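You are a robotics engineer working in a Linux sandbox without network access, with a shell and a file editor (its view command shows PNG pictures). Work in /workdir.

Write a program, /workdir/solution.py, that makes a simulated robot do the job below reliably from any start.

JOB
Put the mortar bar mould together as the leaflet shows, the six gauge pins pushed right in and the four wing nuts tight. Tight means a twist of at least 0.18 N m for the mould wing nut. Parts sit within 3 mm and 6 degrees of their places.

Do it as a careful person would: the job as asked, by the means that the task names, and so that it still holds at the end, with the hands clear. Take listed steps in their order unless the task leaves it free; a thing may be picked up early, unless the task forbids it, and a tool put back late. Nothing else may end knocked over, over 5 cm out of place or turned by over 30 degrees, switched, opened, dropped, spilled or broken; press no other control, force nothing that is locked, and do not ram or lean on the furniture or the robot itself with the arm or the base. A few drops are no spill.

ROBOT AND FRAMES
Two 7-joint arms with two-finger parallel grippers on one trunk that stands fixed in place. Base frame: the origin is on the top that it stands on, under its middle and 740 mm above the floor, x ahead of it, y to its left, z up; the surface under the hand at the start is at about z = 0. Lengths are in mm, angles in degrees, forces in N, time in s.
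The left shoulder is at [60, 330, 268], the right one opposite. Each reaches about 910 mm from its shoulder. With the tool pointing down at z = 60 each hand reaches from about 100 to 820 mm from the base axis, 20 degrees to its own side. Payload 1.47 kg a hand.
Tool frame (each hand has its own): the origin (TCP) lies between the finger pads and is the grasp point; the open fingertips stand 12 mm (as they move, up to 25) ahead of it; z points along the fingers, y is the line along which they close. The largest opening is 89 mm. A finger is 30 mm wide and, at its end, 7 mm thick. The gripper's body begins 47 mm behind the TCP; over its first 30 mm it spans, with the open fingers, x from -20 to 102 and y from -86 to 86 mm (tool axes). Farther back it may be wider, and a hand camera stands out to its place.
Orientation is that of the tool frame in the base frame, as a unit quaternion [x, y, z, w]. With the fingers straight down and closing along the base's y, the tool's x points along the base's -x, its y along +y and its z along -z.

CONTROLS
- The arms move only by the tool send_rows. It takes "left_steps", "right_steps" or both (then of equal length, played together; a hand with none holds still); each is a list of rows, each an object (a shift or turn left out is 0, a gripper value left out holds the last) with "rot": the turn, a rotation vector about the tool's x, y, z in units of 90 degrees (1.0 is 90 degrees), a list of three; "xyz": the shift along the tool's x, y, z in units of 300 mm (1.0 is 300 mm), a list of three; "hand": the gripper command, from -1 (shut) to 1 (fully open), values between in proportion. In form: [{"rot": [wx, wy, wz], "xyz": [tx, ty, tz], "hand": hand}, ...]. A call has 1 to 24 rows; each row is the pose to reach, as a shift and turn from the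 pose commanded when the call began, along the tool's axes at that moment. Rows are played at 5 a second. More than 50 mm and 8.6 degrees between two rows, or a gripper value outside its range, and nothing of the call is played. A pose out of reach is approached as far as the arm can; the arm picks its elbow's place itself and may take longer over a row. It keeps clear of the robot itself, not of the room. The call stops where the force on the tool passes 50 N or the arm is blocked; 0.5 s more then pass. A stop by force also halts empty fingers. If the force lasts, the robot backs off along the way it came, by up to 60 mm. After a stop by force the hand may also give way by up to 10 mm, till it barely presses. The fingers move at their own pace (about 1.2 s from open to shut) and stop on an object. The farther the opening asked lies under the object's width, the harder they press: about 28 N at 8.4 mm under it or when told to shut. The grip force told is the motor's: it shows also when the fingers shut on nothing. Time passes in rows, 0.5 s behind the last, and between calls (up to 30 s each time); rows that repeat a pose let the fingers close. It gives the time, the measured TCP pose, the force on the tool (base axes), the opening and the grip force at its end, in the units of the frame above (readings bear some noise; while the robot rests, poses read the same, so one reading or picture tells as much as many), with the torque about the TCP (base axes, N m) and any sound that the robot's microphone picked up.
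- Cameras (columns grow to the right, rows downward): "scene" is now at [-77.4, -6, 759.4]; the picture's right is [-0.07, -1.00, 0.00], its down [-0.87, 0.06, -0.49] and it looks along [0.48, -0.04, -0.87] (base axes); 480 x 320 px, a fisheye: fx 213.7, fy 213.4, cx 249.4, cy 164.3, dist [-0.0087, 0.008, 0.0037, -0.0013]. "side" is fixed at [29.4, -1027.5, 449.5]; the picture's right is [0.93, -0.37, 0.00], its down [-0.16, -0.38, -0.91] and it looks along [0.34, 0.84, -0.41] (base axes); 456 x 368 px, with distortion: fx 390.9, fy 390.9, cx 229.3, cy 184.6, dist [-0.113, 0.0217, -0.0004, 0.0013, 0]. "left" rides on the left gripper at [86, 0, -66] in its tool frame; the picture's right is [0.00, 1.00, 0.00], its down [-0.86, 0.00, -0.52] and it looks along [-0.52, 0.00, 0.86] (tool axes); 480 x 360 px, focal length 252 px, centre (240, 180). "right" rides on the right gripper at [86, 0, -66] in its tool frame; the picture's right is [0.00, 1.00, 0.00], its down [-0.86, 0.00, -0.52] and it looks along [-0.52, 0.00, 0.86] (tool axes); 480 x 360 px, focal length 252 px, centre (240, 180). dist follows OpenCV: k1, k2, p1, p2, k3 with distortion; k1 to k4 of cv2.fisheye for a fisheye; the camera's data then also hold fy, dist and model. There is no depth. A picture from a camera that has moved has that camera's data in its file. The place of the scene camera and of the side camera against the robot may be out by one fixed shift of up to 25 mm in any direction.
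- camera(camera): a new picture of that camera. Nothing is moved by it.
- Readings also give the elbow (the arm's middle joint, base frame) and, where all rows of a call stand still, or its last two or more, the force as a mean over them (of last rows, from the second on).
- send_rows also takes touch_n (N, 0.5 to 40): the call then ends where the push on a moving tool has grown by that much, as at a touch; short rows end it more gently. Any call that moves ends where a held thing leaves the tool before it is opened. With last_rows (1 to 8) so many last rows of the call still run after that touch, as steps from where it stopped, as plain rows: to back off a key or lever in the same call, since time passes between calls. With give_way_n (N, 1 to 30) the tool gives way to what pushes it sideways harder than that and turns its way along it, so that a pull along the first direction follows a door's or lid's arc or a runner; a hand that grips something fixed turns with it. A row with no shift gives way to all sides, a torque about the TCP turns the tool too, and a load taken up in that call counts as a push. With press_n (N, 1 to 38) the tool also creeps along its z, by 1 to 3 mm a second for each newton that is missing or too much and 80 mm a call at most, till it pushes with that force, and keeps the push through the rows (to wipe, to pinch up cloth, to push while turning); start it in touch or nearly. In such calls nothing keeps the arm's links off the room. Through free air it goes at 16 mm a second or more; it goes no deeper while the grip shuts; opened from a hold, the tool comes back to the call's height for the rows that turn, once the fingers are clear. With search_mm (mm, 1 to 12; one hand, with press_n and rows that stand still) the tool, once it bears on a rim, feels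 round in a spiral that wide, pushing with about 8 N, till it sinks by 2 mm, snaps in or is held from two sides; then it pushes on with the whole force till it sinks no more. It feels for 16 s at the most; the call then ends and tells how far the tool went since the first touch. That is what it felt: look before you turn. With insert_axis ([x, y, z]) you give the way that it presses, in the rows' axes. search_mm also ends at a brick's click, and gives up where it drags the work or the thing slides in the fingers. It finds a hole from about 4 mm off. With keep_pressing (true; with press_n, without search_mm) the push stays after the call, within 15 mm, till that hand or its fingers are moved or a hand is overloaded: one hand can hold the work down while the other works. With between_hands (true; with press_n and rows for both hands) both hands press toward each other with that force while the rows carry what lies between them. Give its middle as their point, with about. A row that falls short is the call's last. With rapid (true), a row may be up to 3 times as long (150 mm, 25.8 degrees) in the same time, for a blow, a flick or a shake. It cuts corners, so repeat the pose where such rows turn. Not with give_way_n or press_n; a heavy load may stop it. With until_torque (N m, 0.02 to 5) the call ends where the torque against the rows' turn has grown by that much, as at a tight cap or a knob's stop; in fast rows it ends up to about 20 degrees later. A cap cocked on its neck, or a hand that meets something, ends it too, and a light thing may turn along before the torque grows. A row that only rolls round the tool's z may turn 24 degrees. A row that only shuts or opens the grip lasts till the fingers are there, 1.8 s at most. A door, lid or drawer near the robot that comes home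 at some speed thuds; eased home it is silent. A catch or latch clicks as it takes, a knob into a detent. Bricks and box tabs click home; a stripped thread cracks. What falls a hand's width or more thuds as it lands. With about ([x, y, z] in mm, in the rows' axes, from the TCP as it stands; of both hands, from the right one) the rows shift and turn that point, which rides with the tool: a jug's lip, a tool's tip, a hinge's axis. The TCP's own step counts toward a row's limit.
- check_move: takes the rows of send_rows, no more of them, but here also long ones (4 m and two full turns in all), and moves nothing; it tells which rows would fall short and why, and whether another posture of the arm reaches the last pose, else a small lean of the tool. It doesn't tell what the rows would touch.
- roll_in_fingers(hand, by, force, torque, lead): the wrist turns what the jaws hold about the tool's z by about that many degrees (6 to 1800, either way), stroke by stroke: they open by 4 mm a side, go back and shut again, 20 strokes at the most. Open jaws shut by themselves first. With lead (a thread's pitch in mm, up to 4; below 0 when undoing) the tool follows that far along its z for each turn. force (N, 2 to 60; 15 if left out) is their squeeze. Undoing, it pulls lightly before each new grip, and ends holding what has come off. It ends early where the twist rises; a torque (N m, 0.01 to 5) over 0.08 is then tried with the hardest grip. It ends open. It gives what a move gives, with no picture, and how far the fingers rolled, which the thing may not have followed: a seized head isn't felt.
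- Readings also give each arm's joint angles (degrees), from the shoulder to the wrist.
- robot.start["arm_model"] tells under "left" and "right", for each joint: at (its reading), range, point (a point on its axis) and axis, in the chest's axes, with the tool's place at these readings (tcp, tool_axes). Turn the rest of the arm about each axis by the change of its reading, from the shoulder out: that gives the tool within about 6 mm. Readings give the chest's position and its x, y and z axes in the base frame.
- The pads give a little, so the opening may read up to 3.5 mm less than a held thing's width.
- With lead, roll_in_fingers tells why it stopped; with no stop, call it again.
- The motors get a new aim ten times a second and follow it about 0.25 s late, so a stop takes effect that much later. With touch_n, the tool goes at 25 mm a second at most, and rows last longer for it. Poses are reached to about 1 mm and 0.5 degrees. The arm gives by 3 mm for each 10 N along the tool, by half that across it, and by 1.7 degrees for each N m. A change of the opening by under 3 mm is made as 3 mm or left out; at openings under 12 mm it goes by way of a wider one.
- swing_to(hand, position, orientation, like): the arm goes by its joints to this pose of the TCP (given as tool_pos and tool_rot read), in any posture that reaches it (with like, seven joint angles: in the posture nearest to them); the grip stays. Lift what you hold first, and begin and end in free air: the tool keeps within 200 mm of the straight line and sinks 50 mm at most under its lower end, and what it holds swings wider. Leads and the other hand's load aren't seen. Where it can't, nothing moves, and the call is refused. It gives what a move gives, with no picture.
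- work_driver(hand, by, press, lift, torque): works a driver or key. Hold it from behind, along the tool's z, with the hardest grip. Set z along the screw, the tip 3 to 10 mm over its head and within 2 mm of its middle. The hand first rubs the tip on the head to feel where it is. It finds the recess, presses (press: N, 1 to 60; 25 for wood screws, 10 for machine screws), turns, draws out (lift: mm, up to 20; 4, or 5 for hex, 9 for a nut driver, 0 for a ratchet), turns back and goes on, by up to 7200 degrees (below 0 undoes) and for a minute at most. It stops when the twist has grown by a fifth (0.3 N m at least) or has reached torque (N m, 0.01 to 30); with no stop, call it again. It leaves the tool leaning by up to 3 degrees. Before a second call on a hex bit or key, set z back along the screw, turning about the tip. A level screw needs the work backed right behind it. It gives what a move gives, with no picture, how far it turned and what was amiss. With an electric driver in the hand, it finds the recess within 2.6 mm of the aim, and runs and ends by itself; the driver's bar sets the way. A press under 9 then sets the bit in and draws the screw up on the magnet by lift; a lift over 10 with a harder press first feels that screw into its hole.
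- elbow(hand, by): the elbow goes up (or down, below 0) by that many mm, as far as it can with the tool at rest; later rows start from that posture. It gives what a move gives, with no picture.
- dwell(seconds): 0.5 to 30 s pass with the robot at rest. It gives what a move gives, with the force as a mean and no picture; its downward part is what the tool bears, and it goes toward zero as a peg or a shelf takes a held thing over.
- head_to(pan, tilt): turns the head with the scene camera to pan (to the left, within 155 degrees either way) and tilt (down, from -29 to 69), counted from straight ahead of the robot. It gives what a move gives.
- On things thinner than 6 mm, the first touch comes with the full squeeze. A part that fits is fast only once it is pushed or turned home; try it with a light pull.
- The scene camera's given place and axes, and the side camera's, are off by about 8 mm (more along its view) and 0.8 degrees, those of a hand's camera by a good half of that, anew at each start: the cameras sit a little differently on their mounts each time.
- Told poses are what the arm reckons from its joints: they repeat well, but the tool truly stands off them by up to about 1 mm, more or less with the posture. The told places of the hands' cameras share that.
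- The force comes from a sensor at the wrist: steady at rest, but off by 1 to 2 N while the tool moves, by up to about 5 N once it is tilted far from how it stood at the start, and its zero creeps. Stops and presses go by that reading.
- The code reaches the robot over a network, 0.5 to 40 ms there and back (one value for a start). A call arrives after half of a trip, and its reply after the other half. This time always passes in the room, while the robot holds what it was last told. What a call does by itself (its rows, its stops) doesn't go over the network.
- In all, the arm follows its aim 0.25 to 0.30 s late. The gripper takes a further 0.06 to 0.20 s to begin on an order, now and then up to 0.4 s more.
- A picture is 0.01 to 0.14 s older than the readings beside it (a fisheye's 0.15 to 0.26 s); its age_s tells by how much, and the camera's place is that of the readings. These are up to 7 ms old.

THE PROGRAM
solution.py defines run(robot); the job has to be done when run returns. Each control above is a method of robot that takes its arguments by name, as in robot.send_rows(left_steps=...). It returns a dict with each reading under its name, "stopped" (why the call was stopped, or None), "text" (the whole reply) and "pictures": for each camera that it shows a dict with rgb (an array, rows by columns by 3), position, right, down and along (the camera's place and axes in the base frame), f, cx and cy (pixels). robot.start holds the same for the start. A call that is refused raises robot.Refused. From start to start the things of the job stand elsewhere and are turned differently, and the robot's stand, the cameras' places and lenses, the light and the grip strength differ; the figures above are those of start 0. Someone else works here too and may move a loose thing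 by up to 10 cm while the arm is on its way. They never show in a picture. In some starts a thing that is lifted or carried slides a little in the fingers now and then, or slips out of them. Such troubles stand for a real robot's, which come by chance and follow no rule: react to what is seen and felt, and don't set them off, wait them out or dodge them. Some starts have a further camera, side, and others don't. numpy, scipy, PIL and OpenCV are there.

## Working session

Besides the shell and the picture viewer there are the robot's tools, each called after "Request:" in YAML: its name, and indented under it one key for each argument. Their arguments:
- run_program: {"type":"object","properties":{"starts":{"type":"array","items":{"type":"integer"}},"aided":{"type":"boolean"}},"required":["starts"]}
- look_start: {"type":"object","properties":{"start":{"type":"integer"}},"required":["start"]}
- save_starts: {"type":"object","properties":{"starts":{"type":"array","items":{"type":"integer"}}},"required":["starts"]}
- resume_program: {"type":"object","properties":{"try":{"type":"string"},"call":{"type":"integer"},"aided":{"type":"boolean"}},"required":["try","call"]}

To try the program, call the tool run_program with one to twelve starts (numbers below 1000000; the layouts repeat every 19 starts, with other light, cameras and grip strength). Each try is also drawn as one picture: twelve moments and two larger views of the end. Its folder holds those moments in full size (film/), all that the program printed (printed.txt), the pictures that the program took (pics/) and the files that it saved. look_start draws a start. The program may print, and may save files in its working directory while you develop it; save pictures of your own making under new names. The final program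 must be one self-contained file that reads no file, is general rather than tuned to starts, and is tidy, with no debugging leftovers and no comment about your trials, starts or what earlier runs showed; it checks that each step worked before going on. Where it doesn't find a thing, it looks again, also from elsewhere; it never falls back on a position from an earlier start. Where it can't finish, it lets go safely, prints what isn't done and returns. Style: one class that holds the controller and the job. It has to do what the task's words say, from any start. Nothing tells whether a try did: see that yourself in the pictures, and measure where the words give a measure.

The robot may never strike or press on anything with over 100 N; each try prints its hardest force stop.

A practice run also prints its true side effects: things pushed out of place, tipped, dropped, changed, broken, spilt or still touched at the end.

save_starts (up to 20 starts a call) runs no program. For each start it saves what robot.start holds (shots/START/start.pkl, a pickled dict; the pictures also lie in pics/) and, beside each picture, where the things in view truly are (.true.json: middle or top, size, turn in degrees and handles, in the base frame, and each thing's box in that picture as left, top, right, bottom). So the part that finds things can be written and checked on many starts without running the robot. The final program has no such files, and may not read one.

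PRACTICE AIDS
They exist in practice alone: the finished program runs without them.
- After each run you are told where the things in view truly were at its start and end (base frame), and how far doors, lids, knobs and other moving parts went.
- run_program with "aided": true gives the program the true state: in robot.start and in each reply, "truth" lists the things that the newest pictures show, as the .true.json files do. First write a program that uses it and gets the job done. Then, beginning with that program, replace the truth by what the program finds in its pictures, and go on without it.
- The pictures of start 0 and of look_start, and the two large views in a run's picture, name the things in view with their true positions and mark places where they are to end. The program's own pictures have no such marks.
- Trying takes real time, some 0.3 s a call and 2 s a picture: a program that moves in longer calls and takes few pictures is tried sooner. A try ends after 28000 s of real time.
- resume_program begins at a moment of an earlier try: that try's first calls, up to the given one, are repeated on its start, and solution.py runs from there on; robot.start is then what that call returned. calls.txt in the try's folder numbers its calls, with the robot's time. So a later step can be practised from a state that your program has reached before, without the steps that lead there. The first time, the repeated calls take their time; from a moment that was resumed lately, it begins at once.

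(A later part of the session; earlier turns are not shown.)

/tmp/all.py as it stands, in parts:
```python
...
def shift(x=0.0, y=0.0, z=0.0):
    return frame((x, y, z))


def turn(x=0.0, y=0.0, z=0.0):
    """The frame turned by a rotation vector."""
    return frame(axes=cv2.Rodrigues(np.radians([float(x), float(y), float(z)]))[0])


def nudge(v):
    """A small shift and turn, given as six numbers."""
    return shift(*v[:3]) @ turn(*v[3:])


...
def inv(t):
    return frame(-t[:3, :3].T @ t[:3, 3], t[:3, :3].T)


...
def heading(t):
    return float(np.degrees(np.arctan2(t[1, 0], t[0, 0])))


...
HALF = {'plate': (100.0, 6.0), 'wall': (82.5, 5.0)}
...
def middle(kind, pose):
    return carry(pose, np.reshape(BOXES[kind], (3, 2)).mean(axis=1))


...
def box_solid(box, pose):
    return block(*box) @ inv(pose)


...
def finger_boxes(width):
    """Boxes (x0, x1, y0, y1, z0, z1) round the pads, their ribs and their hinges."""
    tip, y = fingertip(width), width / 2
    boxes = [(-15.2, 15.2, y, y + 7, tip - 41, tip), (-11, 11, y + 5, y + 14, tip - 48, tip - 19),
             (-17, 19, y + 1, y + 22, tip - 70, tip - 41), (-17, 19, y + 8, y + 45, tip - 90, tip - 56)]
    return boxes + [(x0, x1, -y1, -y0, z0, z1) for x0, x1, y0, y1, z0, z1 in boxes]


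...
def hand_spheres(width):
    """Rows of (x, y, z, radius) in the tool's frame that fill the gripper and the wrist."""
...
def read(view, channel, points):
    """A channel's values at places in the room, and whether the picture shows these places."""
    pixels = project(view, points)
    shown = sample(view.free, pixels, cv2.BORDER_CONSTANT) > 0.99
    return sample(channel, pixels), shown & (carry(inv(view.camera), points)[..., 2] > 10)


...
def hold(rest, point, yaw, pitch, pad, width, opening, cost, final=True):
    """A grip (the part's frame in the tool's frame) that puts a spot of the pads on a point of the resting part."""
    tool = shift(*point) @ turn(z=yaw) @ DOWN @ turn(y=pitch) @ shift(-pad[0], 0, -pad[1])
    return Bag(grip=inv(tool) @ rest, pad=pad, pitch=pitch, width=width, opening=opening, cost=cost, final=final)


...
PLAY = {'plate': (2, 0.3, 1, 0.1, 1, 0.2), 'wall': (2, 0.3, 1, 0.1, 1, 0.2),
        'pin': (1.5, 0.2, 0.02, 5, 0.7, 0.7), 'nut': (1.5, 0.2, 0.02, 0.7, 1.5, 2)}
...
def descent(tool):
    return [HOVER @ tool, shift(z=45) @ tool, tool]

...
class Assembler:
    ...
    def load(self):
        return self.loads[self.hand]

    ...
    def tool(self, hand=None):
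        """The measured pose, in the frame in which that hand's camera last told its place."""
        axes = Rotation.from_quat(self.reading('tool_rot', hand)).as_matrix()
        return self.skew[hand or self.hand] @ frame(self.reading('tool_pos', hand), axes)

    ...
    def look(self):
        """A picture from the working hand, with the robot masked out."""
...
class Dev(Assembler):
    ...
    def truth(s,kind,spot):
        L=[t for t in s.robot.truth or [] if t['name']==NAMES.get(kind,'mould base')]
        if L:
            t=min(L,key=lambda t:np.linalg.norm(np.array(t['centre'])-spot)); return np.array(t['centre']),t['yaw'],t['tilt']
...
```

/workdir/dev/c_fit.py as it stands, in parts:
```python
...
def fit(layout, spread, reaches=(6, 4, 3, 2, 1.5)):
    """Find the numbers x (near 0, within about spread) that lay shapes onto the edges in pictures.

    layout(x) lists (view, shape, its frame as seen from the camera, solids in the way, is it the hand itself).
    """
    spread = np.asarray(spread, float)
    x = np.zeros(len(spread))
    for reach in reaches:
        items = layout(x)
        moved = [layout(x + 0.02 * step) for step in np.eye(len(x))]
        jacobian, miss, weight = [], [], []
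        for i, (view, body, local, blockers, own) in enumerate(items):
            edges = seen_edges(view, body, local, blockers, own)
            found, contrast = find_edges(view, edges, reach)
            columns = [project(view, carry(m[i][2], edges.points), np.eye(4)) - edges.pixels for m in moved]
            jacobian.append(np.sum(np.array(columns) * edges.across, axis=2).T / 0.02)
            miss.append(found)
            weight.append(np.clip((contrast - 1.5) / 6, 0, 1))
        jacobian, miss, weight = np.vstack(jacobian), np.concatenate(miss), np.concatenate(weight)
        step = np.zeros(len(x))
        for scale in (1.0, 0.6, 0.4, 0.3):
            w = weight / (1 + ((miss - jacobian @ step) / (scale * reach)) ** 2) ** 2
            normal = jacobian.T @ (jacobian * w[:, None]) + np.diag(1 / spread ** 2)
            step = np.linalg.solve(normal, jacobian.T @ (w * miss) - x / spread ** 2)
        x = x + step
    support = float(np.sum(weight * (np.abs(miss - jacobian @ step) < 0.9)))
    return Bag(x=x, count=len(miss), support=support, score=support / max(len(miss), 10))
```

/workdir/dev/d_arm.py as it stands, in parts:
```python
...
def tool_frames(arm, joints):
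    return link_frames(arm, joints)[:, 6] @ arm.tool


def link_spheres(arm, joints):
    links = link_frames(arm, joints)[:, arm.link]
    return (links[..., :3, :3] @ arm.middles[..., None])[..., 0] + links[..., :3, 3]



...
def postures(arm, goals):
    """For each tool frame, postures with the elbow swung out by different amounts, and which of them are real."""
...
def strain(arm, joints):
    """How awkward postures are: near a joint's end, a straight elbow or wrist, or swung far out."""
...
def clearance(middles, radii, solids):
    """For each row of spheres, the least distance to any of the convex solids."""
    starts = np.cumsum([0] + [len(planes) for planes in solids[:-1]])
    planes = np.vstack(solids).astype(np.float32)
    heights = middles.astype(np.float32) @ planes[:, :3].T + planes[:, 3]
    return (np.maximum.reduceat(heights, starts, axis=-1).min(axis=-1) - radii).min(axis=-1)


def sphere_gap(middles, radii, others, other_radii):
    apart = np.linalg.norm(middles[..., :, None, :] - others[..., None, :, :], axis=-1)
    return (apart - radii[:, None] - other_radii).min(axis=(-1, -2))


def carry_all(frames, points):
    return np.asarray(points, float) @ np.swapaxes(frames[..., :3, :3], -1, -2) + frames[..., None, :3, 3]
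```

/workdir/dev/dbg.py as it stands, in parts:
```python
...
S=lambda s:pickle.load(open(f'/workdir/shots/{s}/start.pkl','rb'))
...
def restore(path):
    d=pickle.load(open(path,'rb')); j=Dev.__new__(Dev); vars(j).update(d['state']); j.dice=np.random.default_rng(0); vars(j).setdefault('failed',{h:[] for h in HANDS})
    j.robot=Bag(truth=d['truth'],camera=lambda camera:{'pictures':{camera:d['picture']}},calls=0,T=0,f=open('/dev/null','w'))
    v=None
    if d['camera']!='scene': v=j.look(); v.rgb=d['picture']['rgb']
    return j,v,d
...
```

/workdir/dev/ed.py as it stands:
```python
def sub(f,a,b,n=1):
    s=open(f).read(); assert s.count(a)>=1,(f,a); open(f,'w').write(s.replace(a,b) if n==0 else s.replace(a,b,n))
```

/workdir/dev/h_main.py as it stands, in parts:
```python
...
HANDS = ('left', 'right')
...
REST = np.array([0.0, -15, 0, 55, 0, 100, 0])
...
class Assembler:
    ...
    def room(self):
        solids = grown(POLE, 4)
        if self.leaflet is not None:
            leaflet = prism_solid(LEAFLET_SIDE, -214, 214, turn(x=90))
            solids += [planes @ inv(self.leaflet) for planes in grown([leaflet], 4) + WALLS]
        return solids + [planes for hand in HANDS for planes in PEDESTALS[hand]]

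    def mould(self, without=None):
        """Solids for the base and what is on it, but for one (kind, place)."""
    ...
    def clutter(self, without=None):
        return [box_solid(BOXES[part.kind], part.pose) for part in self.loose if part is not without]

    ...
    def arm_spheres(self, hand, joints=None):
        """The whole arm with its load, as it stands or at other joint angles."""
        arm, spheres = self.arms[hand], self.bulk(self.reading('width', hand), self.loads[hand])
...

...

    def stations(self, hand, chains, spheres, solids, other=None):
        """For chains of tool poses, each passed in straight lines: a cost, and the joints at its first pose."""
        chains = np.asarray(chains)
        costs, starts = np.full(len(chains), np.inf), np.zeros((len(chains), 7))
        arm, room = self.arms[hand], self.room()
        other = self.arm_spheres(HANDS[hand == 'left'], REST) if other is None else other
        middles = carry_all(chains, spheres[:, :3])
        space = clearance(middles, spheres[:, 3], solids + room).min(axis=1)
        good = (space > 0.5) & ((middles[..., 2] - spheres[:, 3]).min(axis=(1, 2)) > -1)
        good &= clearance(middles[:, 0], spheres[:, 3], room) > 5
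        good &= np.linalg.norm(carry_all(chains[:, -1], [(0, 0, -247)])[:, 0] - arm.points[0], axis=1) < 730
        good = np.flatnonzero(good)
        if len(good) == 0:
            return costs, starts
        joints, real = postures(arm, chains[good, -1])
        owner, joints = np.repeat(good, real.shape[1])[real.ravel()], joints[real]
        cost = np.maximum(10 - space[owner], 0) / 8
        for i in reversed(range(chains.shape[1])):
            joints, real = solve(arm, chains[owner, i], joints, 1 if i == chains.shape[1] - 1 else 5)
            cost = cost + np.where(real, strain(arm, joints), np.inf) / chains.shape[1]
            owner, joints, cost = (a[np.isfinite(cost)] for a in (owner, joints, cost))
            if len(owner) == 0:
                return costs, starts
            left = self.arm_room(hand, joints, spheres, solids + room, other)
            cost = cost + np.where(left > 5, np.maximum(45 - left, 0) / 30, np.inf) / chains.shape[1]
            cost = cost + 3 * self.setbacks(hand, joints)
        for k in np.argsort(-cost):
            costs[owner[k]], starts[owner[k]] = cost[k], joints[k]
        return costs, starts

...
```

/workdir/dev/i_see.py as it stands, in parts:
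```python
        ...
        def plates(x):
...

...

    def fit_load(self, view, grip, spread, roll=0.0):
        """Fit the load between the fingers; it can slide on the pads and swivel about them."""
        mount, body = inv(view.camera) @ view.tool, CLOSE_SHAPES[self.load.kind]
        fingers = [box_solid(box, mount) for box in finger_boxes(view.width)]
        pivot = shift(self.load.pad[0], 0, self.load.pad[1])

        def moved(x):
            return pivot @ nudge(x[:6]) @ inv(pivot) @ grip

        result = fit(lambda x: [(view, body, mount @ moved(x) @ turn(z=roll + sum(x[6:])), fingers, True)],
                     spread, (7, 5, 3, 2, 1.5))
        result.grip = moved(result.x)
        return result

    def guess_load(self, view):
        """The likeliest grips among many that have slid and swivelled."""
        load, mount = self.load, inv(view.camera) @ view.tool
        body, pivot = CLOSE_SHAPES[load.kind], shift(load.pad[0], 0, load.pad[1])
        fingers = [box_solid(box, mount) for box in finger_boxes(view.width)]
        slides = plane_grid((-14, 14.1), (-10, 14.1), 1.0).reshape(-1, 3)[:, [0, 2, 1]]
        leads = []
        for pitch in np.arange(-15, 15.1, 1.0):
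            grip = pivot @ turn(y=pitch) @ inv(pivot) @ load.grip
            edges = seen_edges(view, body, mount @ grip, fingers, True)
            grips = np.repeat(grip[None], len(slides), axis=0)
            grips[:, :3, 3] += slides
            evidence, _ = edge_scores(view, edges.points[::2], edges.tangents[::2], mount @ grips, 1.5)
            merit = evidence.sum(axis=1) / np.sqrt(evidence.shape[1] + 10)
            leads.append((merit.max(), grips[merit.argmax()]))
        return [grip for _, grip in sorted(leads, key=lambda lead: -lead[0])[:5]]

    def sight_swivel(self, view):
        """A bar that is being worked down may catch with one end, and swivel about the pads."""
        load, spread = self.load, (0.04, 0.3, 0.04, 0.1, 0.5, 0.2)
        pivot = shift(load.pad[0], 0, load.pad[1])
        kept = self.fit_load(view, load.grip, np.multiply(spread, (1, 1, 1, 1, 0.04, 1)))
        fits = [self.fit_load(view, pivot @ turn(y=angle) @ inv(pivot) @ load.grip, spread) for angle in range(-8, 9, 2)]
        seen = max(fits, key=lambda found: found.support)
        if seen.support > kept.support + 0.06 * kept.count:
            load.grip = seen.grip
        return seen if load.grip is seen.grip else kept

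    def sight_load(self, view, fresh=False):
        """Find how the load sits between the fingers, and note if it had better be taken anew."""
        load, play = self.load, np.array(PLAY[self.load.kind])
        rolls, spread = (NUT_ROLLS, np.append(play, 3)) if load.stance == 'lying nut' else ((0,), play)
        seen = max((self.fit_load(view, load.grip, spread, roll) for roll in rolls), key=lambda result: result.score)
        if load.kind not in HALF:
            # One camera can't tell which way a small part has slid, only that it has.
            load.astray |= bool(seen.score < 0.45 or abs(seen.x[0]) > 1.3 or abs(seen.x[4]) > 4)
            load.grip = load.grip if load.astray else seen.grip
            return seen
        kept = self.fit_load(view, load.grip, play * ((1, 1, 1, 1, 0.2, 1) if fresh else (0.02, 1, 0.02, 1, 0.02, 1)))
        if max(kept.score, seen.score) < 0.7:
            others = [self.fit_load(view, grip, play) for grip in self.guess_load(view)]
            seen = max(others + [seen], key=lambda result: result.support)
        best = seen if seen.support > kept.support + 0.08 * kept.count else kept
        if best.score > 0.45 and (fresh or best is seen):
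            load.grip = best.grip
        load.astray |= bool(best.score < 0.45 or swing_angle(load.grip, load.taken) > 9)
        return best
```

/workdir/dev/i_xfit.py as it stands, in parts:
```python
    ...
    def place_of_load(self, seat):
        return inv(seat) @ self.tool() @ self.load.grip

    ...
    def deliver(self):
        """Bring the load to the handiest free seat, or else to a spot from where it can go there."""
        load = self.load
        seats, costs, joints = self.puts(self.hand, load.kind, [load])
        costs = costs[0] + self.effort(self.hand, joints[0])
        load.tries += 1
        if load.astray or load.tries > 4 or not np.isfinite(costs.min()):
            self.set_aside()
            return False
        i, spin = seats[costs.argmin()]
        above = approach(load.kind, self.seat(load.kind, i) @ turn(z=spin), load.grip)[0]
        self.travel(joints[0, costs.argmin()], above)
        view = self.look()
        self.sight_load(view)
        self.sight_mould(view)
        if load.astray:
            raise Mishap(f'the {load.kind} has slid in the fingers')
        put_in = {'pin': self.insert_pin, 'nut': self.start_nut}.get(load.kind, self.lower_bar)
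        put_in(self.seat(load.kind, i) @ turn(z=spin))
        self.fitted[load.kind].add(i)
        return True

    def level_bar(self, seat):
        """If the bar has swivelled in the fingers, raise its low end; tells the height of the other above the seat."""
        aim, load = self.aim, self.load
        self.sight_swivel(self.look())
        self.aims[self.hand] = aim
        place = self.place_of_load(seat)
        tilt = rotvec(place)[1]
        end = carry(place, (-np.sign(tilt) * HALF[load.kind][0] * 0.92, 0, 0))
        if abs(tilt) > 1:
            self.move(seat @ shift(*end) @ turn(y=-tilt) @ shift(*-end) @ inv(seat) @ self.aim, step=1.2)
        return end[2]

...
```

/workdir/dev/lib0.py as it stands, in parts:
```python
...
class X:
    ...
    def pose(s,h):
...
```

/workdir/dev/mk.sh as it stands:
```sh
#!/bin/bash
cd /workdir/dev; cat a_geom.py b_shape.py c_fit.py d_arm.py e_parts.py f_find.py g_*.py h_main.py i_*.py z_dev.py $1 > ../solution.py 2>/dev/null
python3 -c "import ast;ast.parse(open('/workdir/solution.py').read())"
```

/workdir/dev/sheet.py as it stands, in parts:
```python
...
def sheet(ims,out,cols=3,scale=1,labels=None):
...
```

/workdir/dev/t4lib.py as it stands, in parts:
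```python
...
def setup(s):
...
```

View /workdir/pics/s.png

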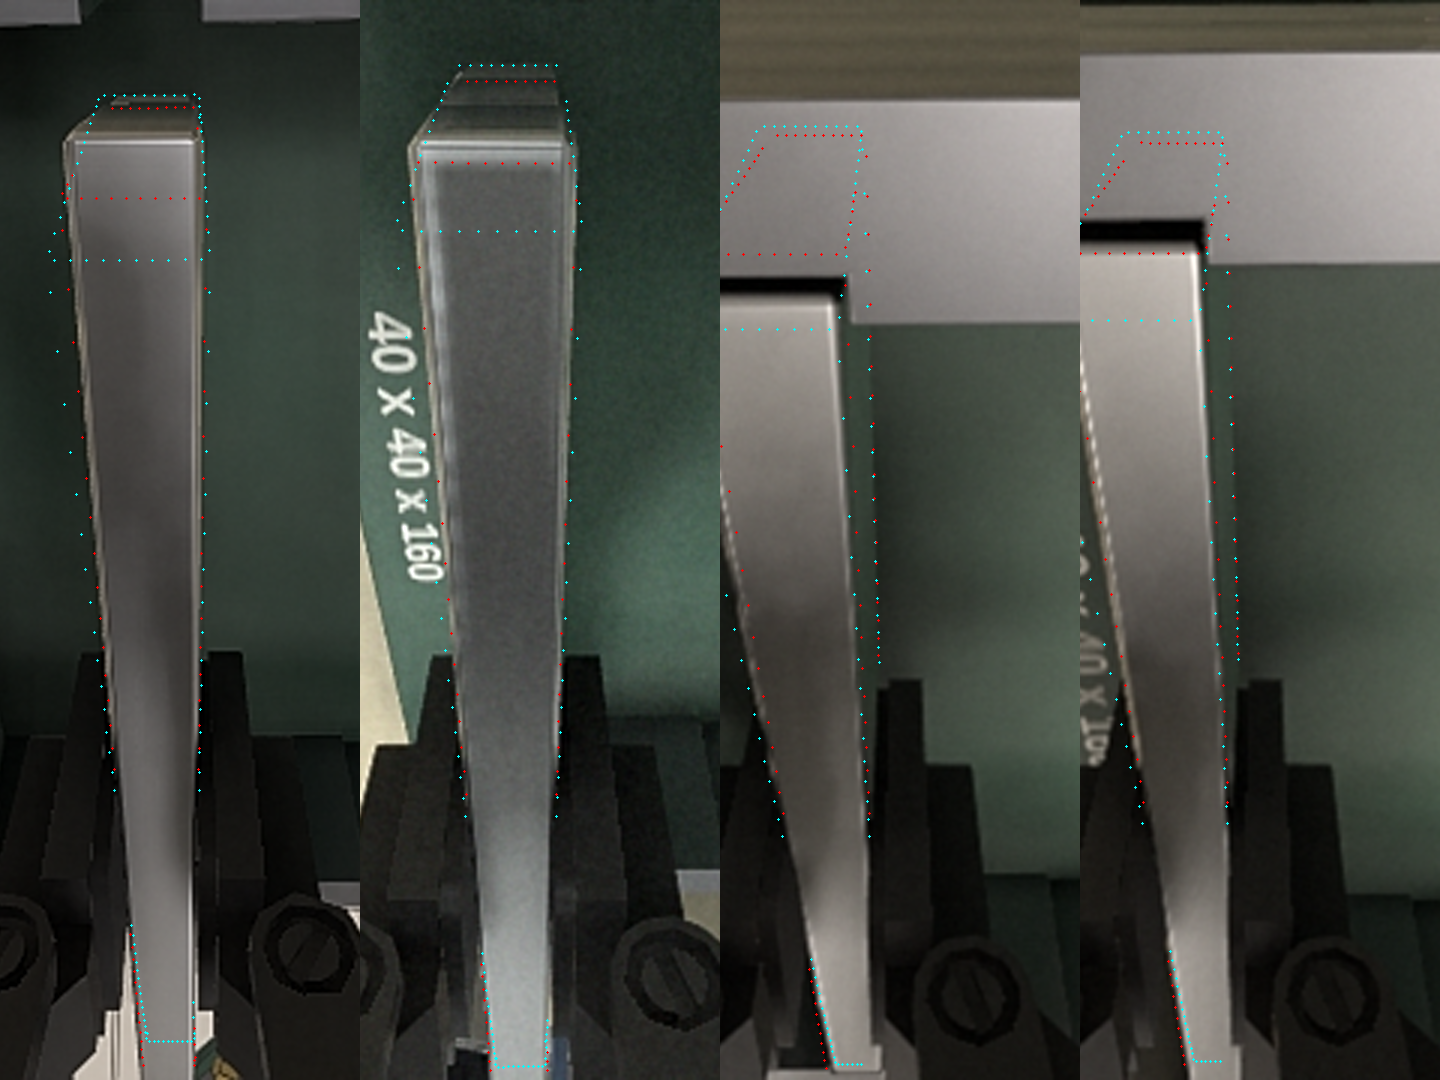

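```bash
cd /workdir/dev && python3 - <<'E'
from ed import sub
s=open('i_see.py').read()
a=s.index('    def sight_swivel'); b=s.index('    def sight_load')
open('i_see.py','w').write(s[:a]+s[b:])
sub('i_xfit.py','''        aim, load = self.aim, self.load
        self.sight_swivel(self.look())
        self.aims[self.hand] = aim
        place = self.place_of_load(seat)
''','''        aim, load, grip = self.aim, self.load, self.load.grip
        self.sight_load(self.look())
        self.aims[self.hand] = aim
        if abs(self.place_of_load(seat)[0, 3]) > 4.5:
            load.grip = grip
        place = self.place_of_load(seat)
''')
sub('i_see.py','''        fingers = [box_solid(box, mount) for box in finger_boxes(view.width)]
        pivot = shift(self.load.pad[0], 0, self.load.pad[1])
''','''        screens, pivot = self.screens(view), shift(self.load.pad[0], 0, self.load.pad[1])
''')
sub('i_see.py','''turn(z=roll + sum(x[6:])), fingers, True)],''','''turn(z=roll + sum(x[6:])), screens, True)],''')
sub('i_see.py','''        fingers = [box_solid(box, mount) for box in finger_boxes(view.width)]
        slides =''','''        screens = self.screens(view)
        slides =''')
sub('i_see.py','mount @ grip, fingers, True)','mount @ grip, screens, True)')
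sub('i_see.py','''    def fit_load(self''','''    def screens(self, view):
        """What may hide parts of the load from the camera: the fingers and the end plates."""
        solids = [box_solid(box, view.tool) for box in finger_boxes(view.width)]
        solids += [box_solid((-100, 100, -6, 2, 0, 38), self.base @ self.plates[i]) for i in self.fitted['plate']]
        return [planes @ view.camera for planes in solids]

    def fit_load(self''')
sub('i_see.py','''            seen = max(others + [seen], key=lambda result: result.support)
        best = seen if seen.support > kept.support + 0.08 * kept.count else kept
''','''            seen = max(others + [seen], key=RANK)
        best = seen if RANK(seen) > RANK(kept) + 0.06 * kept.count else kept
''')
E
cat > t14.py <<'E'
"in-hand fits of bars with perturbed priors under several ranking rules"
from dbg import *
import dbg
rng=np.random.default_rng(1); CS=(0,.25,.45,.6); res={c:[] for c in CS}; cache={}
for run in sys.argv[1:]:
    for p in sorted(glob.glob(f'/workdir/runs/{run}/v*.pkl')):
        d=pickle.load(open(p,'rb')); L=d['state']['loads'].get(d['camera'])
        if not L or L.kind not in HALF: continue
        j,v,d=restore(p); L=j.load; vars(L).setdefault('taken',L.grip); t=j.truth(L.kind,middle(L.kind,v.tool@L.grip))
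        if t is None: continue
        def err(g): P=v.tool@g; e=P[:3,:3].T@(middle(L.kind,P)-t[0]); return e[0],e[2],abs(np.degrees(np.arcsin(P[2,0])))-t[2]
        e0=np.array(err(L.grip))
        if abs(e0[0])>3 or abs(e0[1])>1.6 or abs(e0[2])>1.2: continue
        lev='level_bar' in d['where']; g0=L.grip; pv=shift(L.pad[0],0,L.pad[1])
        for kind in (0,1):
            x=np.zeros(6) if kind==0 else np.array([rng.normal()*1,0,rng.normal()*1,0,rng.uniform(-6,6),0]) if lev else np.array([rng.uniform(-7,7),0,rng.uniform(-6,3),0,rng.uniform(-4,4),0])
            g=pv@nudge(x)@inv(pv)@g0; play=np.array(PLAY[L.kind]); L.grip=g
            seen=j.fit_load(v,g,play); kept=j.fit_load(v,g,play*(.02,1,.02,1,.02,1))
            others=[j.fit_load(v,q,play) for q in j.guess_load(v)] if max(seen.score,kept.score)<.7 else []
            for c in CS:
                R=lambda r:r.support-c*r.count; s=max(others+[seen],key=R); b=s.grip if R(s)>R(kept)+.06*kept.count and s.score>.45 else g
                e=np.abs(np.array(err(b))-e0); res[c].append((L.kind=='wall',lev,kind,bool(others),e[0]>2.2 or e[1]>2.5 or e[2]>1.8))
for c in CS:
    A=np.array(res[c],int); print(c,*[f"{'pw'[w]}{'FL'[l]}{k}:{A[m,4].sum()}/{m.sum()}({A[m,3].sum()})" for w in(0,1) for l in(0,1) for k in(0,1) for m in [(A[:,0]==w)&(A[:,1]==l)&(A[:,2]==k)]])
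E
(python3 t14.py 027_start0 027_start1 > /tmp/a.txt &  python3 t14.py 027_start2 027_start3 > /tmp/b.txt; wait); cat /tmp/a.txt /tmp/b.txt | cut -c1-300
```

```text
0 pF0:0/8(0) pF1:0/8(7) pL0:0/24(3) pL1:1/24(14) wF0:1/19(3) wF1:4/19(11) wL0:0/31(0) wL1:3/31(11)
0.25 pF0:0/8(0) pF1:0/8(7) pL0:0/24(3) pL1:1/24(14) wF0:1/19(3) wF1:4/19(11) wL0:0/31(0) wL1:2/31(11)
0.45 pF0:0/8(0) pF1:0/8(7) pL0:0/24(3) pL1:1/24(14) wF0:1/19(3) wF1:4/19(11) wL0:0/31(0) wL1:2/31(11)
0.6 pF0:0/8(0) pF1:0/8(7) pL0:0/24(3) pL1:1/24(14) wF0:1/19(3) wF1:4/19(11) wL0:0/31(0) wL1:2/31(11)
0 pF0:0/8(0) pF1:0/8(7) pL0:0/24(0) pL1:0/24(12) wF0:0/19(0) wF1:4/19(15) wL0:0/38(1) wL1:5/38(14)
0.25 pF0:0/8(0) pF1:0/8(7) pL0:0/24(0) pL1:0/24(12) wF0:0/19(0) wF1:4/19(15) wL0:0/38(1) wL1:4/38(14)
0.45 pF0:0/8(0) pF1:0/8(7) pL0:0/24(0) pL1:0/24(12) wF0:0/19(0) wF1:4/19(15) wL0:0/38(1) wL1:4/38(14)
0.6 pF0:0/8(0) pF1:0/8(7) pL0:0/24(0) pL1:0/24(12) wF0:0/19(0) wF1:4/19(15) wL0:0/38(1) wL1:4/38(14)
```

```bash
cd /workdir/dev && sed -i 's/if max(seen.score,kept.score)<.7 else/if kept.score<.75 else/; s/CS=(0,.25,.45,.6)/CS=(.25,.5)/' t14.py && sed -i 's/^                e=np.abs(np.array(err(b))-e0);/                if c==.5 and not lev and max(np.abs(np.array(err(b))-e0)\/(2.2,2.5,1.8))>1: print(p[-18:],L.pitch,x[[0,2,4]].round(1),(np.array(err(b))-e0).round(1),round(s.score,2),s.count,round(j.fit_load(v,g0,play).score,2),j.fit_load(v,g0,play).count,len(others))\n                e=np.abs(np.array(err(b))-e0);/' t14.py && (python3 t14.py 027_start0 027_start1 > /tmp/a.txt &  python3 t14.py 027_start2 027_start3 > /tmp/b.txt; wait); cat /tmp/a.txt /tmp/b.txt | cut -c1-300
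```

```text
27_start1/v072.pkl -12 [-3.  1. -2.] [1.4 0.1 3.4] 0.86 64 0.83 70 5
27_start1/v084.pkl 45 [-4.8 -1.4 -2.8] [2.2 1.6 1. ] 0.91 54 0.89 55 5
27_start1/v085.pkl 45 [ 3.  -3.5 -2.9] [1.4 4.  2.6] 0.9 59 0.96 53 5
27_start1/v088.pkl -12 [0. 0. 0.] [ 2.4 -0.4  0.3] 0.91 107 0.91 107 5
27_start1/v088.pkl -12 [-6.4 -4.4 -2.5] [ 2.6 -0.6  0.2] 0.9 107 0.91 107 5
0.25 pF0:0/8(1) pF1:0/8(8) pL0:0/24(12) pL1:0/24(24) wF0:1/19(12) wF1:4/19(19) wL0:1/31(17) wL1:2/31(31)
0.5 pF0:0/8(1) pF1:0/8(8) pL0:0/24(12) pL1:0/24(24) wF0:1/19(12) wF1:4/19(19) wL0:1/31(17) wL1:2/31(31)
27_start2/v056.pkl -12 [0. 0. 0.] [ 0.2 -3.5  2.8] 0.8 78 0.84 66 5
27_start2/v056.pkl -12 [-4.  -0.2  2.4] [ 0.4 -4.3  1.9] 0.88 75 0.84 66 5
27_start3/v037.pkl -12 [0. 0. 0.] [ 1.1 -4.5  1.8] 0.77 121 0.7 121 5
27_start3/v037.pkl -12 [-0.1  2.7 -1.7] [ 1.1 -4.4  1.8] 0.78 121 0.7 121 5
27_start3/v074.pkl -12 [0. 0. 0.] [2.5 0.1 0.2] 0.85 118 0.81 113 5
27_start3/v074.pkl -12 [ 2.6 -4.6 -0.9] [ 2.8 -0.3 -0. ] 0.84 117 0.81 113 5
0.25 pF0:0/8(0) pF1:0/8(8) pL0:0/24(1) pL1:0/24(23) wF0:3/19(11) wF1:3/19(19) wL0:3/38(12) wL1:4/38(37)
0.5 pF0:0/8(0) pF1:0/8(8) pL0:0/24(1) pL1:0/24(23) wF0:3/19(11) wF1:3/19(19) wL0:3/38(12) wL1:2/38(37)
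```

```bash
cd /workdir/dev && python3 - <<'E'
from ed import sub
sub('c_fit.py','''count=len(miss), support=support, score''','''count=len(miss), evidence=support - 0.4 * len(miss), score''')
sub('h_main.py','found.support','found.evidence')
sub('i_see.py','key=RANK)','key=lambda result: result.evidence)')
sub('i_see.py','RANK(seen) > RANK(kept)','seen.evidence > kept.evidence')
sub('i_xfit.py','load.tries > 4','load.tries > 3')
E
(python3 t4.py 0 1 2 3 4 5 6 7 8 9 > /tmp/a.txt 2>&1 &  python3 t4.py 10 11 12 13 14 15 16 17 18 > /tmp/b.txt 2>&1; wait); cat /tmp/a.txt /tmp/b.txt | sed -E 's/ (pl|wa|pi|nu|ly)[LR][0-9]+\([0-5],[0-3]\) / . /g; s/ (pl|wa|pi|nu|ly)[LR][0-9]+\([0-5],[0-3]\)( |$)/ . /g'
```

```text
Still running in the background as job /tmp/bash_jobs.1000/4cdfd582f93a (pid 5132).
```

```bash
cat /tmp/a.txt /tmp/b.txt | cut -c1-400; top -bn1 | head -12
```

```text
0 35s plR0(1,0) plR0(3,0) waR10(1,0) waL0(1,0) waL10(0,0) waR0(2,0) piR0(1,1) piR0(1,1) piR0(1,1) piR0(2,2) piL0(3,1) piR4(7,2) nuR0(0,0) lyR0(1,0) lyR0(3,2) RELAY-lyR10(22,2) lyL0(2,1)
1 40s plL0(0,0) plL10(1,0) waL10(0,0) waR0(2,0) waR18(5,1) NOPICK wall [array([93., 41.])] piR0(1,1) piR0(1,1) piR0(2,1) piR2(2,1) piL4(3,1) RELAY-piL15(23,1) piL0(1,1) nuL0(0,0) lyR0(2,1) lyR2(2,1) RELAY-lyR8(22,3) lyR3(3,1)
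2 37s plL10(0,0) plR10(1,0) waR0(0,0) waL0(1,0) waR0(3,0) waL2(5,0) piL0(1,1) piR0(2,1) piR0(2,1) piL0(2,1) piL0(2,1) RELAY-piR15(26,2) piL0(2,1) nuL0(1,0) lyL1(2,0) lyR1(2,1) RELAY-lyR13(23,2) lyR0(3,3)
3 15s plL10(0,0) plR10(1,0) waL0(1,0) waL0(1,0) waL10(1,0) waR10(1,0) piR0(1,1) piR0(1,1) piR0(2,1) piR0(2,1) piR0(1,1) piL0(2,1) lyL1(1,0) lyR0(1,0) lyL0(3,1)[1,4] lyR0(3,2)
4 30s plL10(0,0) plL10(3,0) waL10(0,0) waR10(1,0) waR10(0,0) waR6(4,1) piR0(1,1) piR0(1,1) piR0(1,1) piR0(2,1) piR0(2,1) piL0(3,1) nuL0(0,0) lyL1(2,0) lyR0(3,1) RELAY-lyR10(22,3) lyR0(3,3)
top - 11:27:05 up  4:01,  0 users,  load average: 1.00, 1.06, 0.76
Tasks: 84 total, 2 running, 82 sleep, 0 d-sleep, 0 stopped, 0 zombie
%Cpu(s): 40.0 us, 10.0 sy,  0.0 ni, 50.0 id,  0.0 wa,  0.0 hi,  0.0 si,  0.0 st 
MiB Mem :   3984.7 total,   3687.7 free,    362.9 used,    116.1 buff/cache     
MiB Swap:      0.0 total,      0.0 free,      0.0 used.   3621.9 avail Mem 

  PID USER      PR  NI    VIRT    RES    SHR S  %CPU  %MEM     TIME+ COMMAND
 5137 agent     20   0  559320  88760  12616 R  98.6   2.2  10:01.99 python3.13
   15 root      20   0       0      0      0 I   4.9   0.0   0:01.10 rcu_preem+
   43 root      39  19       0      0      0 S   4.9   0.0   0:01.73 khugepaged
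 5163 agent     20   0    8484   5604   3352 R   4.9   0.1   0:00.01 top
    1 root      10 -10   66476  13608   9960 S   0.0   0.3   0:43.43 process_a+
```

```bash
cd /workdir/dev; ps aux | grep t4.py | head; cat /tmp/b.txt; cat /tmp/bash_jobs.1000/4cdfd582f93a/stderr; which py-spy; kill -INT 5137; sleep 2; tail -n 20 /tmp/a.txt | cut -c1-200
```

```text
agent     5181  0.0  0.0   4320  2648 ?        S    11:27   0:00 grep t4.py
0 35s plR0(1,0) plR0(3,0) waR10(1,0) waL0(1,0) waL10(0,0) waR0(2,0) piR0(1,1) piR0(1,1) piR0(1,1) piR0(2,2) piL0(3,1) piR4(7,2) nuR0(0,0) lyR0(1,0) lyR0(3,2) RELAY-lyR10(22,2) lyL0(2,1)
1 40s plL0(0,0) plL10(1,0) waL10(0,0) waR0(2,0) waR18(5,1) NOPICK wall [array([93., 41.])] piR0(1,1) piR0(1,1) piR0(2,1) piR2(2,1) piL4(3,1) RELAY-piL15(23,1) piL0(1,1) nuL0(0,0) lyR0(2,1) lyR2(2,1) R
2 37s plL10(0,0) plR10(1,0) waR0(0,0) waL0(1,0) waR0(3,0) waL2(5,0) piL0(1,1) piR0(2,1) piR0(2,1) piL0(2,1) piL0(2,1) RELAY-piR15(26,2) piL0(2,1) nuL0(1,0) lyL1(2,0) lyR1(2,1) RELAY-lyR13(23,2) lyR0(3
3 15s plL10(0,0) plR10(1,0) waL0(1,0) waL0(1,0) waL10(1,0) waR10(1,0) piR0(1,1) piR0(1,1) piR0(2,1) piR0(2,1) piR0(1,1) piL0(2,1) lyL1(1,0) lyR0(1,0) lyL0(3,1)[1,4] lyR0(3,2)
4 30s plL10(0,0) plL10(3,0) waL10(0,0) waR10(1,0) waR10(0,0) waR6(4,1) piR0(1,1) piR0(1,1) piR0(1,1) piR0(2,1) piR0(2,1) piL0(3,1) nuL0(0,0) lyL1(2,0) lyR0(3,1) RELAY-lyR10(22,3) lyR0(3,3)which: no py-spy in (/usr/local/sbin:/usr/local/bin:/usr/sbin:/usr/bin:/sbin:/bin)
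```

```bash
cd /workdir/dev; python3 - <<'E'
from ed import sub
sub('h_main.py','''        chains = np.asarray(chains)
        costs, starts =''','''        chains = np.asarray(chains)
        if len(chains) > 200:
            parts = [self.stations(hand, chains[i:i + 200], spheres, solids) for i in range(0, len(chains), 200)]
            return tuple(np.concatenate(results) for results in zip(*parts))
        costs, starts =''')
sub('h_main.py','''def stations(self, hand, chains, spheres, solids, other=None):''','''def stations(self, hand, chains, spheres, solids):''')
sub('h_main.py','''REST) if other is None else other''','''REST)''')
sub('d_arm.py','''    apart = np.linalg.norm(middles[..., :, None, :] - others[..., None, :, :], axis=-1)
    return (apart - radii[:, None] - other_radii).min(axis=(-1, -2))''','''    squares = (middles ** 2).sum(axis=-1)[..., None] + (others ** 2).sum(axis=-1)[..., None, :]
    apart = np.sqrt(np.maximum(squares - 2 * middles @ np.swapaxes(others, -1, -2), 0))
    return (apart - radii[:, None] - other_radii).min(axis=(-1, -2))''')
E
cat t5.py; cat > t15.py <<'E'
from t4lib import *
def why(j,hand,chain,spheres,solids):
    arm=j.arms[hand]; room=j.room(); other=j.arm_spheres(HANDS[hand=='left'],REST); chain=np.array(chain); m=carry_all(chain,spheres[:,:3])
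    sp=[clearance(m,spheres[:,3],[s]).min() for s in solids+room]; k=int(np.argmin(sp))
    out=f'tool {sp[k]:.0f}@{k-len(solids)}'
    J,real=postures(arm,chain[-1:]); 
    for q in J[real]:
        q=q[None]; links,tool=link_spheres(arm,q),carry_all(tool_frames(arm,q),spheres[:,:3]); up=arm.link<=2
        ev=np.concatenate([links,tool],axis=1); rr=np.concatenate([arm.radii,spheres[:,3]])
        out+=f" | s{strain(arm,q)[0]:.0f} l{clearance(links[:,2:],arm.radii[2:],solids+room)[0]-8:.0f} u{sphere_gap(tool,spheres[:,3],links[:,up],arm.radii[up])[0]-12:.0f} o{sphere_gap(ev,rr,other[:,:3],other[:,3])[0]-50:.0f}"
    return out
if __name__=='__main__':
    j=setup(1); j.fitted['plate']={0,1}; j.fitted['wall']={0,1,2}; p=[q for q in j.loose if q.kind=='wall' and q.pose[0,3]<100][0]; j.loose=[q for q in j.loose if q.kind in('pin','nut') or q is p]
    for hand in HANDS:
        for share,yaw,pitch in itertools.product((.92,.6,-.92),(0,180),(0,25)):
            o=hold(np.eye(4),(share*82.5,0,30),yaw,pitch,(0,13),10,28,0)
            print(hand,share,yaw,pitch,why(j,hand,descent(p.pose@inv(o.grip)),hand_spheres(28),j.mould()+j.clutter(p))[:150])
E
python3 t15.py
```

```text
from t4lib import *
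def why(j,hand,chain,opening,solids):
    chain=np.array(chain); sp=hand_spheres(opening); m=carry_all(chain,sp[:,:3]); room=j.room()
    a=[clearance(m,sp[:,3],solids).min(),clearance(m,sp[:,3],room[:3]).min(),clearance(m,sp[:,3],room[3:6]).min(),clearance(m,sp[:,3],room[6:]).min(),clearance(m[:1],sp[:,3],room).min(),(m[...,2]-sp[:,3]).min()]
    arm=j.arms[hand]; q,real=postures(arm,chain[-1:]); q=q[0]; st=np.where(real[0],strain(arm,q),np.inf)
    other=j.arm_spheres(HANDS[hand=='left'],REST)
    return f'stuff/pole/leaf/ped/hover/floor {np.round(a)} strain {np.round(st,1)} room {np.round(j.arm_room(hand,q,sp,solids+room,other))} q {q[0].round()}'
if __name__=='__main__':
  for s,xy in ((1,(93,41)),(9,(100,-16)),(15,(58,59)),(16,(77,71))):
    j=setup(s); p=min(j.loose,key=lambda p:np.linalg.norm(p.pose[:2,3]-xy)); j.loose=[p]; print(s,heading(p.pose))
    for hand in HANDS:
      for k in (0,2,8,10): print('  ',hand,k,why(j,hand,descent(p.pose@inv(HOLDS['wall'][k].grip)),36,j.mould()))
  for s in (5,10):
    j=setup(s); j.loose=[]; j.fitted.update(plate={0,1},wall={0,1,2,3})
    for hand in HANDS:
        seats,c,_=j.puts(hand,'pin',HOLDS['pin'][:4]); print(s,hand,c.min(axis=0))
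        for i in np.flatnonzero(~np.isfinite(c.min(axis=0))):
            if hand=='left':
              for k in (0,2): print('   ',i,j.seat('pin',i)[:2,3],why(j,hand,approach('pin',j.seat('pin',i),HOLDS['pin'][k].grip),32,j.mould(('pin',i))))
left 0.92 0 0 tool 27@1 | sinf l-73 u110 o238 | sinf l-70 u106 o238 | sinf l-68 u87 o238 | s4 l-68 u67 o238 | sinf l-80 u110 o238 | sinf l-91 u110 o238 | s4 l-107 u
left 0.92 0 25 tool -12@1 | sinf l16 u131 o131 | sinf l17 u123 o131 | sinf l18 u104 o131 | s4 l20 u89 o131 | sinf l8 u131 o131 | sinf l-15 u131 o131 | s4 l-33 u131 o
left 0.92 180 0 tool -11@1 | sinf l-73 u110 o215 | sinf l-70 u106 o215 | sinf l-68 u88 o215 | s4 l-68 u67 o215 | sinf l-80 u110 o215 | sinf l-91 u110 o215 | s4 l-107 
left 0.92 180 25 tool 11@6 | sinf l-145 u0 o241 | sinf l-181 u0 o241 | sinf l-189 u0 o241 | sinf l-223 u0 o241
left 0.6 0 0 tool 0@1 | sinf l-46 u136 o212 | s6 l-44 u129 o212 | s4 l-42 u108 o212 | s3 l-41 u88 o212 | s6 l-49 u136 o212 | s4 l-53 u136 o212 | s3 l-66 u136 o212
left 0.6 0 25 tool -16@1 | sinf l33 u153 o105 | sinf l33 u142 o105 | sinf l33 u122 o105 | sinf l33 u106 o105 | sinf l16 u153 o105 | sinf l-7 u153 o105 | sinf l-25 u
left 0.6 180 0 tool -8@1 | s3 l-46 u136 o193 | s3 l-44 u129 o193 | s3 l-42 u108 o193 | s3 l-41 u88 o193 | s3 l-49 u136 o193 | s3 l-53 u136 o193 | s3 l-66 u136 o193
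left 0.6 180 25 tool 1@1 | sinf l-56 u26 o217 | sinf l-24 u-9 o217 | sinf l-4 u-32 o217 | sinf l9 u-39 o217 | sinf l-38 u26 o217 | sinf l-43 u26 o217 | sinf l-35 u26 
left -0.92 0 0 tool -15@1 | sinf l40 u239 o90 | sinf l40 u225 o90 | sinf l40 u203 o90 | s4 l38 u187 o90 | sinf l21 u239 o90 | sinf l-2 u239 o90 | s5 l-19 u239 o90
left -0.92 0 25 tool -6@1 | sinf l73 u265 o-10 | sinf l77 u250 o-10 | s2 l74 u227 o-10 | s1 l60 u212 o-10 | sinf l51 u265 o-10 | s3 l30 u265 o-10 | s1 l-45 u265 o-10
left -0.92 180 0 tool -15@1 | s0 l40 u261 o90 | s1 l40 u243 o90 | s1 l40 u218 o90 | s2 l38 u199 o90 | s1 l21 u261 o90 | s1 l-2 u261 o90 | s2 l-19 u261 o90
left -0.92 180 25 tool -38@1 | s4 l37 u152 o110 | s4 l37 u138 o110 | s4 l37 u114 o110 | s5 l38 u95 o110 | s4 l19 u152 o110 | s4 l-3 u152 o110 | s5 l-18 u152 o110
right 0.92 0 0 tool 27@1 | s0 l58 u303 o7 | s0 l67 u303 o7 | s1 l80 u279 o7 | s1 l71 u265 o7 | s0 l49 u304 o7 | s1 l29 u305 o7 | s2 l-33 u311 o7
right 0.92 0 25 tool -12@1 | sinf l78 u196 o46 | sinf l79 u179 o46 | s2 l72 u169 o46 | s2 l87 u225 o46 | s1 l86 u221 o46 | s1 l37 u201 o46
right 0.92 180 0 tool -11@1 | s3 l58 u303 o7 | sinf l67 u298 o7 | sinf l80 u275 o7 | s2 l71 u259 o7 | s2 l49 u304 o7 | s1 l29 u305 o7 | s2 l-33 u311 o7
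right 0.92 180 25 tool 11@6 | sinf l66 u321 o-103 | sinf l70 u317 o-103 | s3 l71 u293 o-103 | s2 l44 u267 o-103 | s2 l28 u321 o-103 | s1 l-22 u321 o-103 | s1 l-67 u307 
right 0.6 0 0 tool 0@1 | s0 l50 u302 o33 | s0 l57 u285 o33 | s1 l68 u261 o33 | s1 l79 u246 o33 | s0 l43 u302 o33 | s1 l34 u303 o33 | s2 l-8 u308 o33
right 0.6 0 25 tool -16@1 | s3 l69 u203 o64 | s3 l64 u185 o64 | s4 l58 u169 o64 | s2 l76 u209 o64 | s1 l80 u208 o64 | s1 l65 u196 o64
right 0.6 180 0 tool -8@1 | s3 l50 u289 o33 | sinf l57 u275 o33 | sinf l68 u252 o33 | s2 l79 u235 o33 | s2 l43 u289 o33 | s1 l34 u289 o33 | s2 l-8 u289 o33
right 0.6 180 25 tool 1@1 | sinf l70 u316 o-77 | sinf l83 u303 o-77 | s3 l76 u279 o-77 | s2 l50 u252 o-77 | s2 l34 u316 o-77 | s1 l-14 u316 o-77 | s1 l-74 u314 o-77
right -0.92 0 0 tool -15@1 | s1 l94 u193 o146 | s1 l87 u179 o146 | s2 l77 u156 o146 | s2 l59 u138 o146 | s1 l93 u193 o146 | s2 l93 u193 o146 | s2 l88 u193 o146
right -0.92 0 25 tool -6@1 | sinf l46 u83 o167 | sinf l50 u57 o167 | sinf l54 u34 o167 | s5 l61 u24 o167 | sinf l42 u90 o167 | sinf l29 u90 o167
right -0.92 180 0 tool -15@1 | s3 l94 u185 o158 | s2 l87 u179 o158 | s2 l77 u156 o158 | s2 l59 u138 o158 | sinf l93 u185 o158 | sinf l93 u185 o158 | s5 l88 u185 o158
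right -0.92 180 25 tool -38@1 | sinf l53 u204 o48 | sinf l57 u197 o48 | sinf l62 u174 o48 | s4 l78 u155 o48 | s3 l49 u204 o48 | s3 l44 u204 o48 | s2 l27 u204 o48
```

```bash
cd /workdir/dev; python3 - <<'E'
from dbg import *
ims=[]
for s in (1,5,10,11,15,16):
    P=S(s)['pictures']; ims.append(P['scene']['rgb'])
for s in (1,5,10,11,15,16):
    P=S(s)['pictures']
    if 'side' in P: ims.append(cv2.resize(P['side']['rgb'],(480,320)))
sheet(ims,'/workdir/pics/s.png',3,1)
LF=pickle.load(open('leaflets.pkl','rb'))
for s in range(19): print(s,LF[s][:2,3].round(),round(heading(LF[s])),end=' | ')
E
```

```text
0 [559. -76.] 0 | 1 [455. 226.] 90 | 2 [503. -86.] -1 | 3 [596.  18.] -2 | 4 [567. -65.] 1 | 5 [512.  35.] -45 | 6 [576. 240.] -1 | 7 [582. -24.] -2 | 8 [528. -28.] -1 | 9 [ 457. -226.] -90 | 10 [576. 187.] -1 | 11 [542.  18.] 48 | 12 [474.  13.] -48 | 13 [542.  12.] 0 | 14 [580. -58.] -1 | 15 [534. -16.] 47 | 16 [517. -27.] 48 | 17 [520. -53.] 0 | 18 [605.  23.] 0 | 
```

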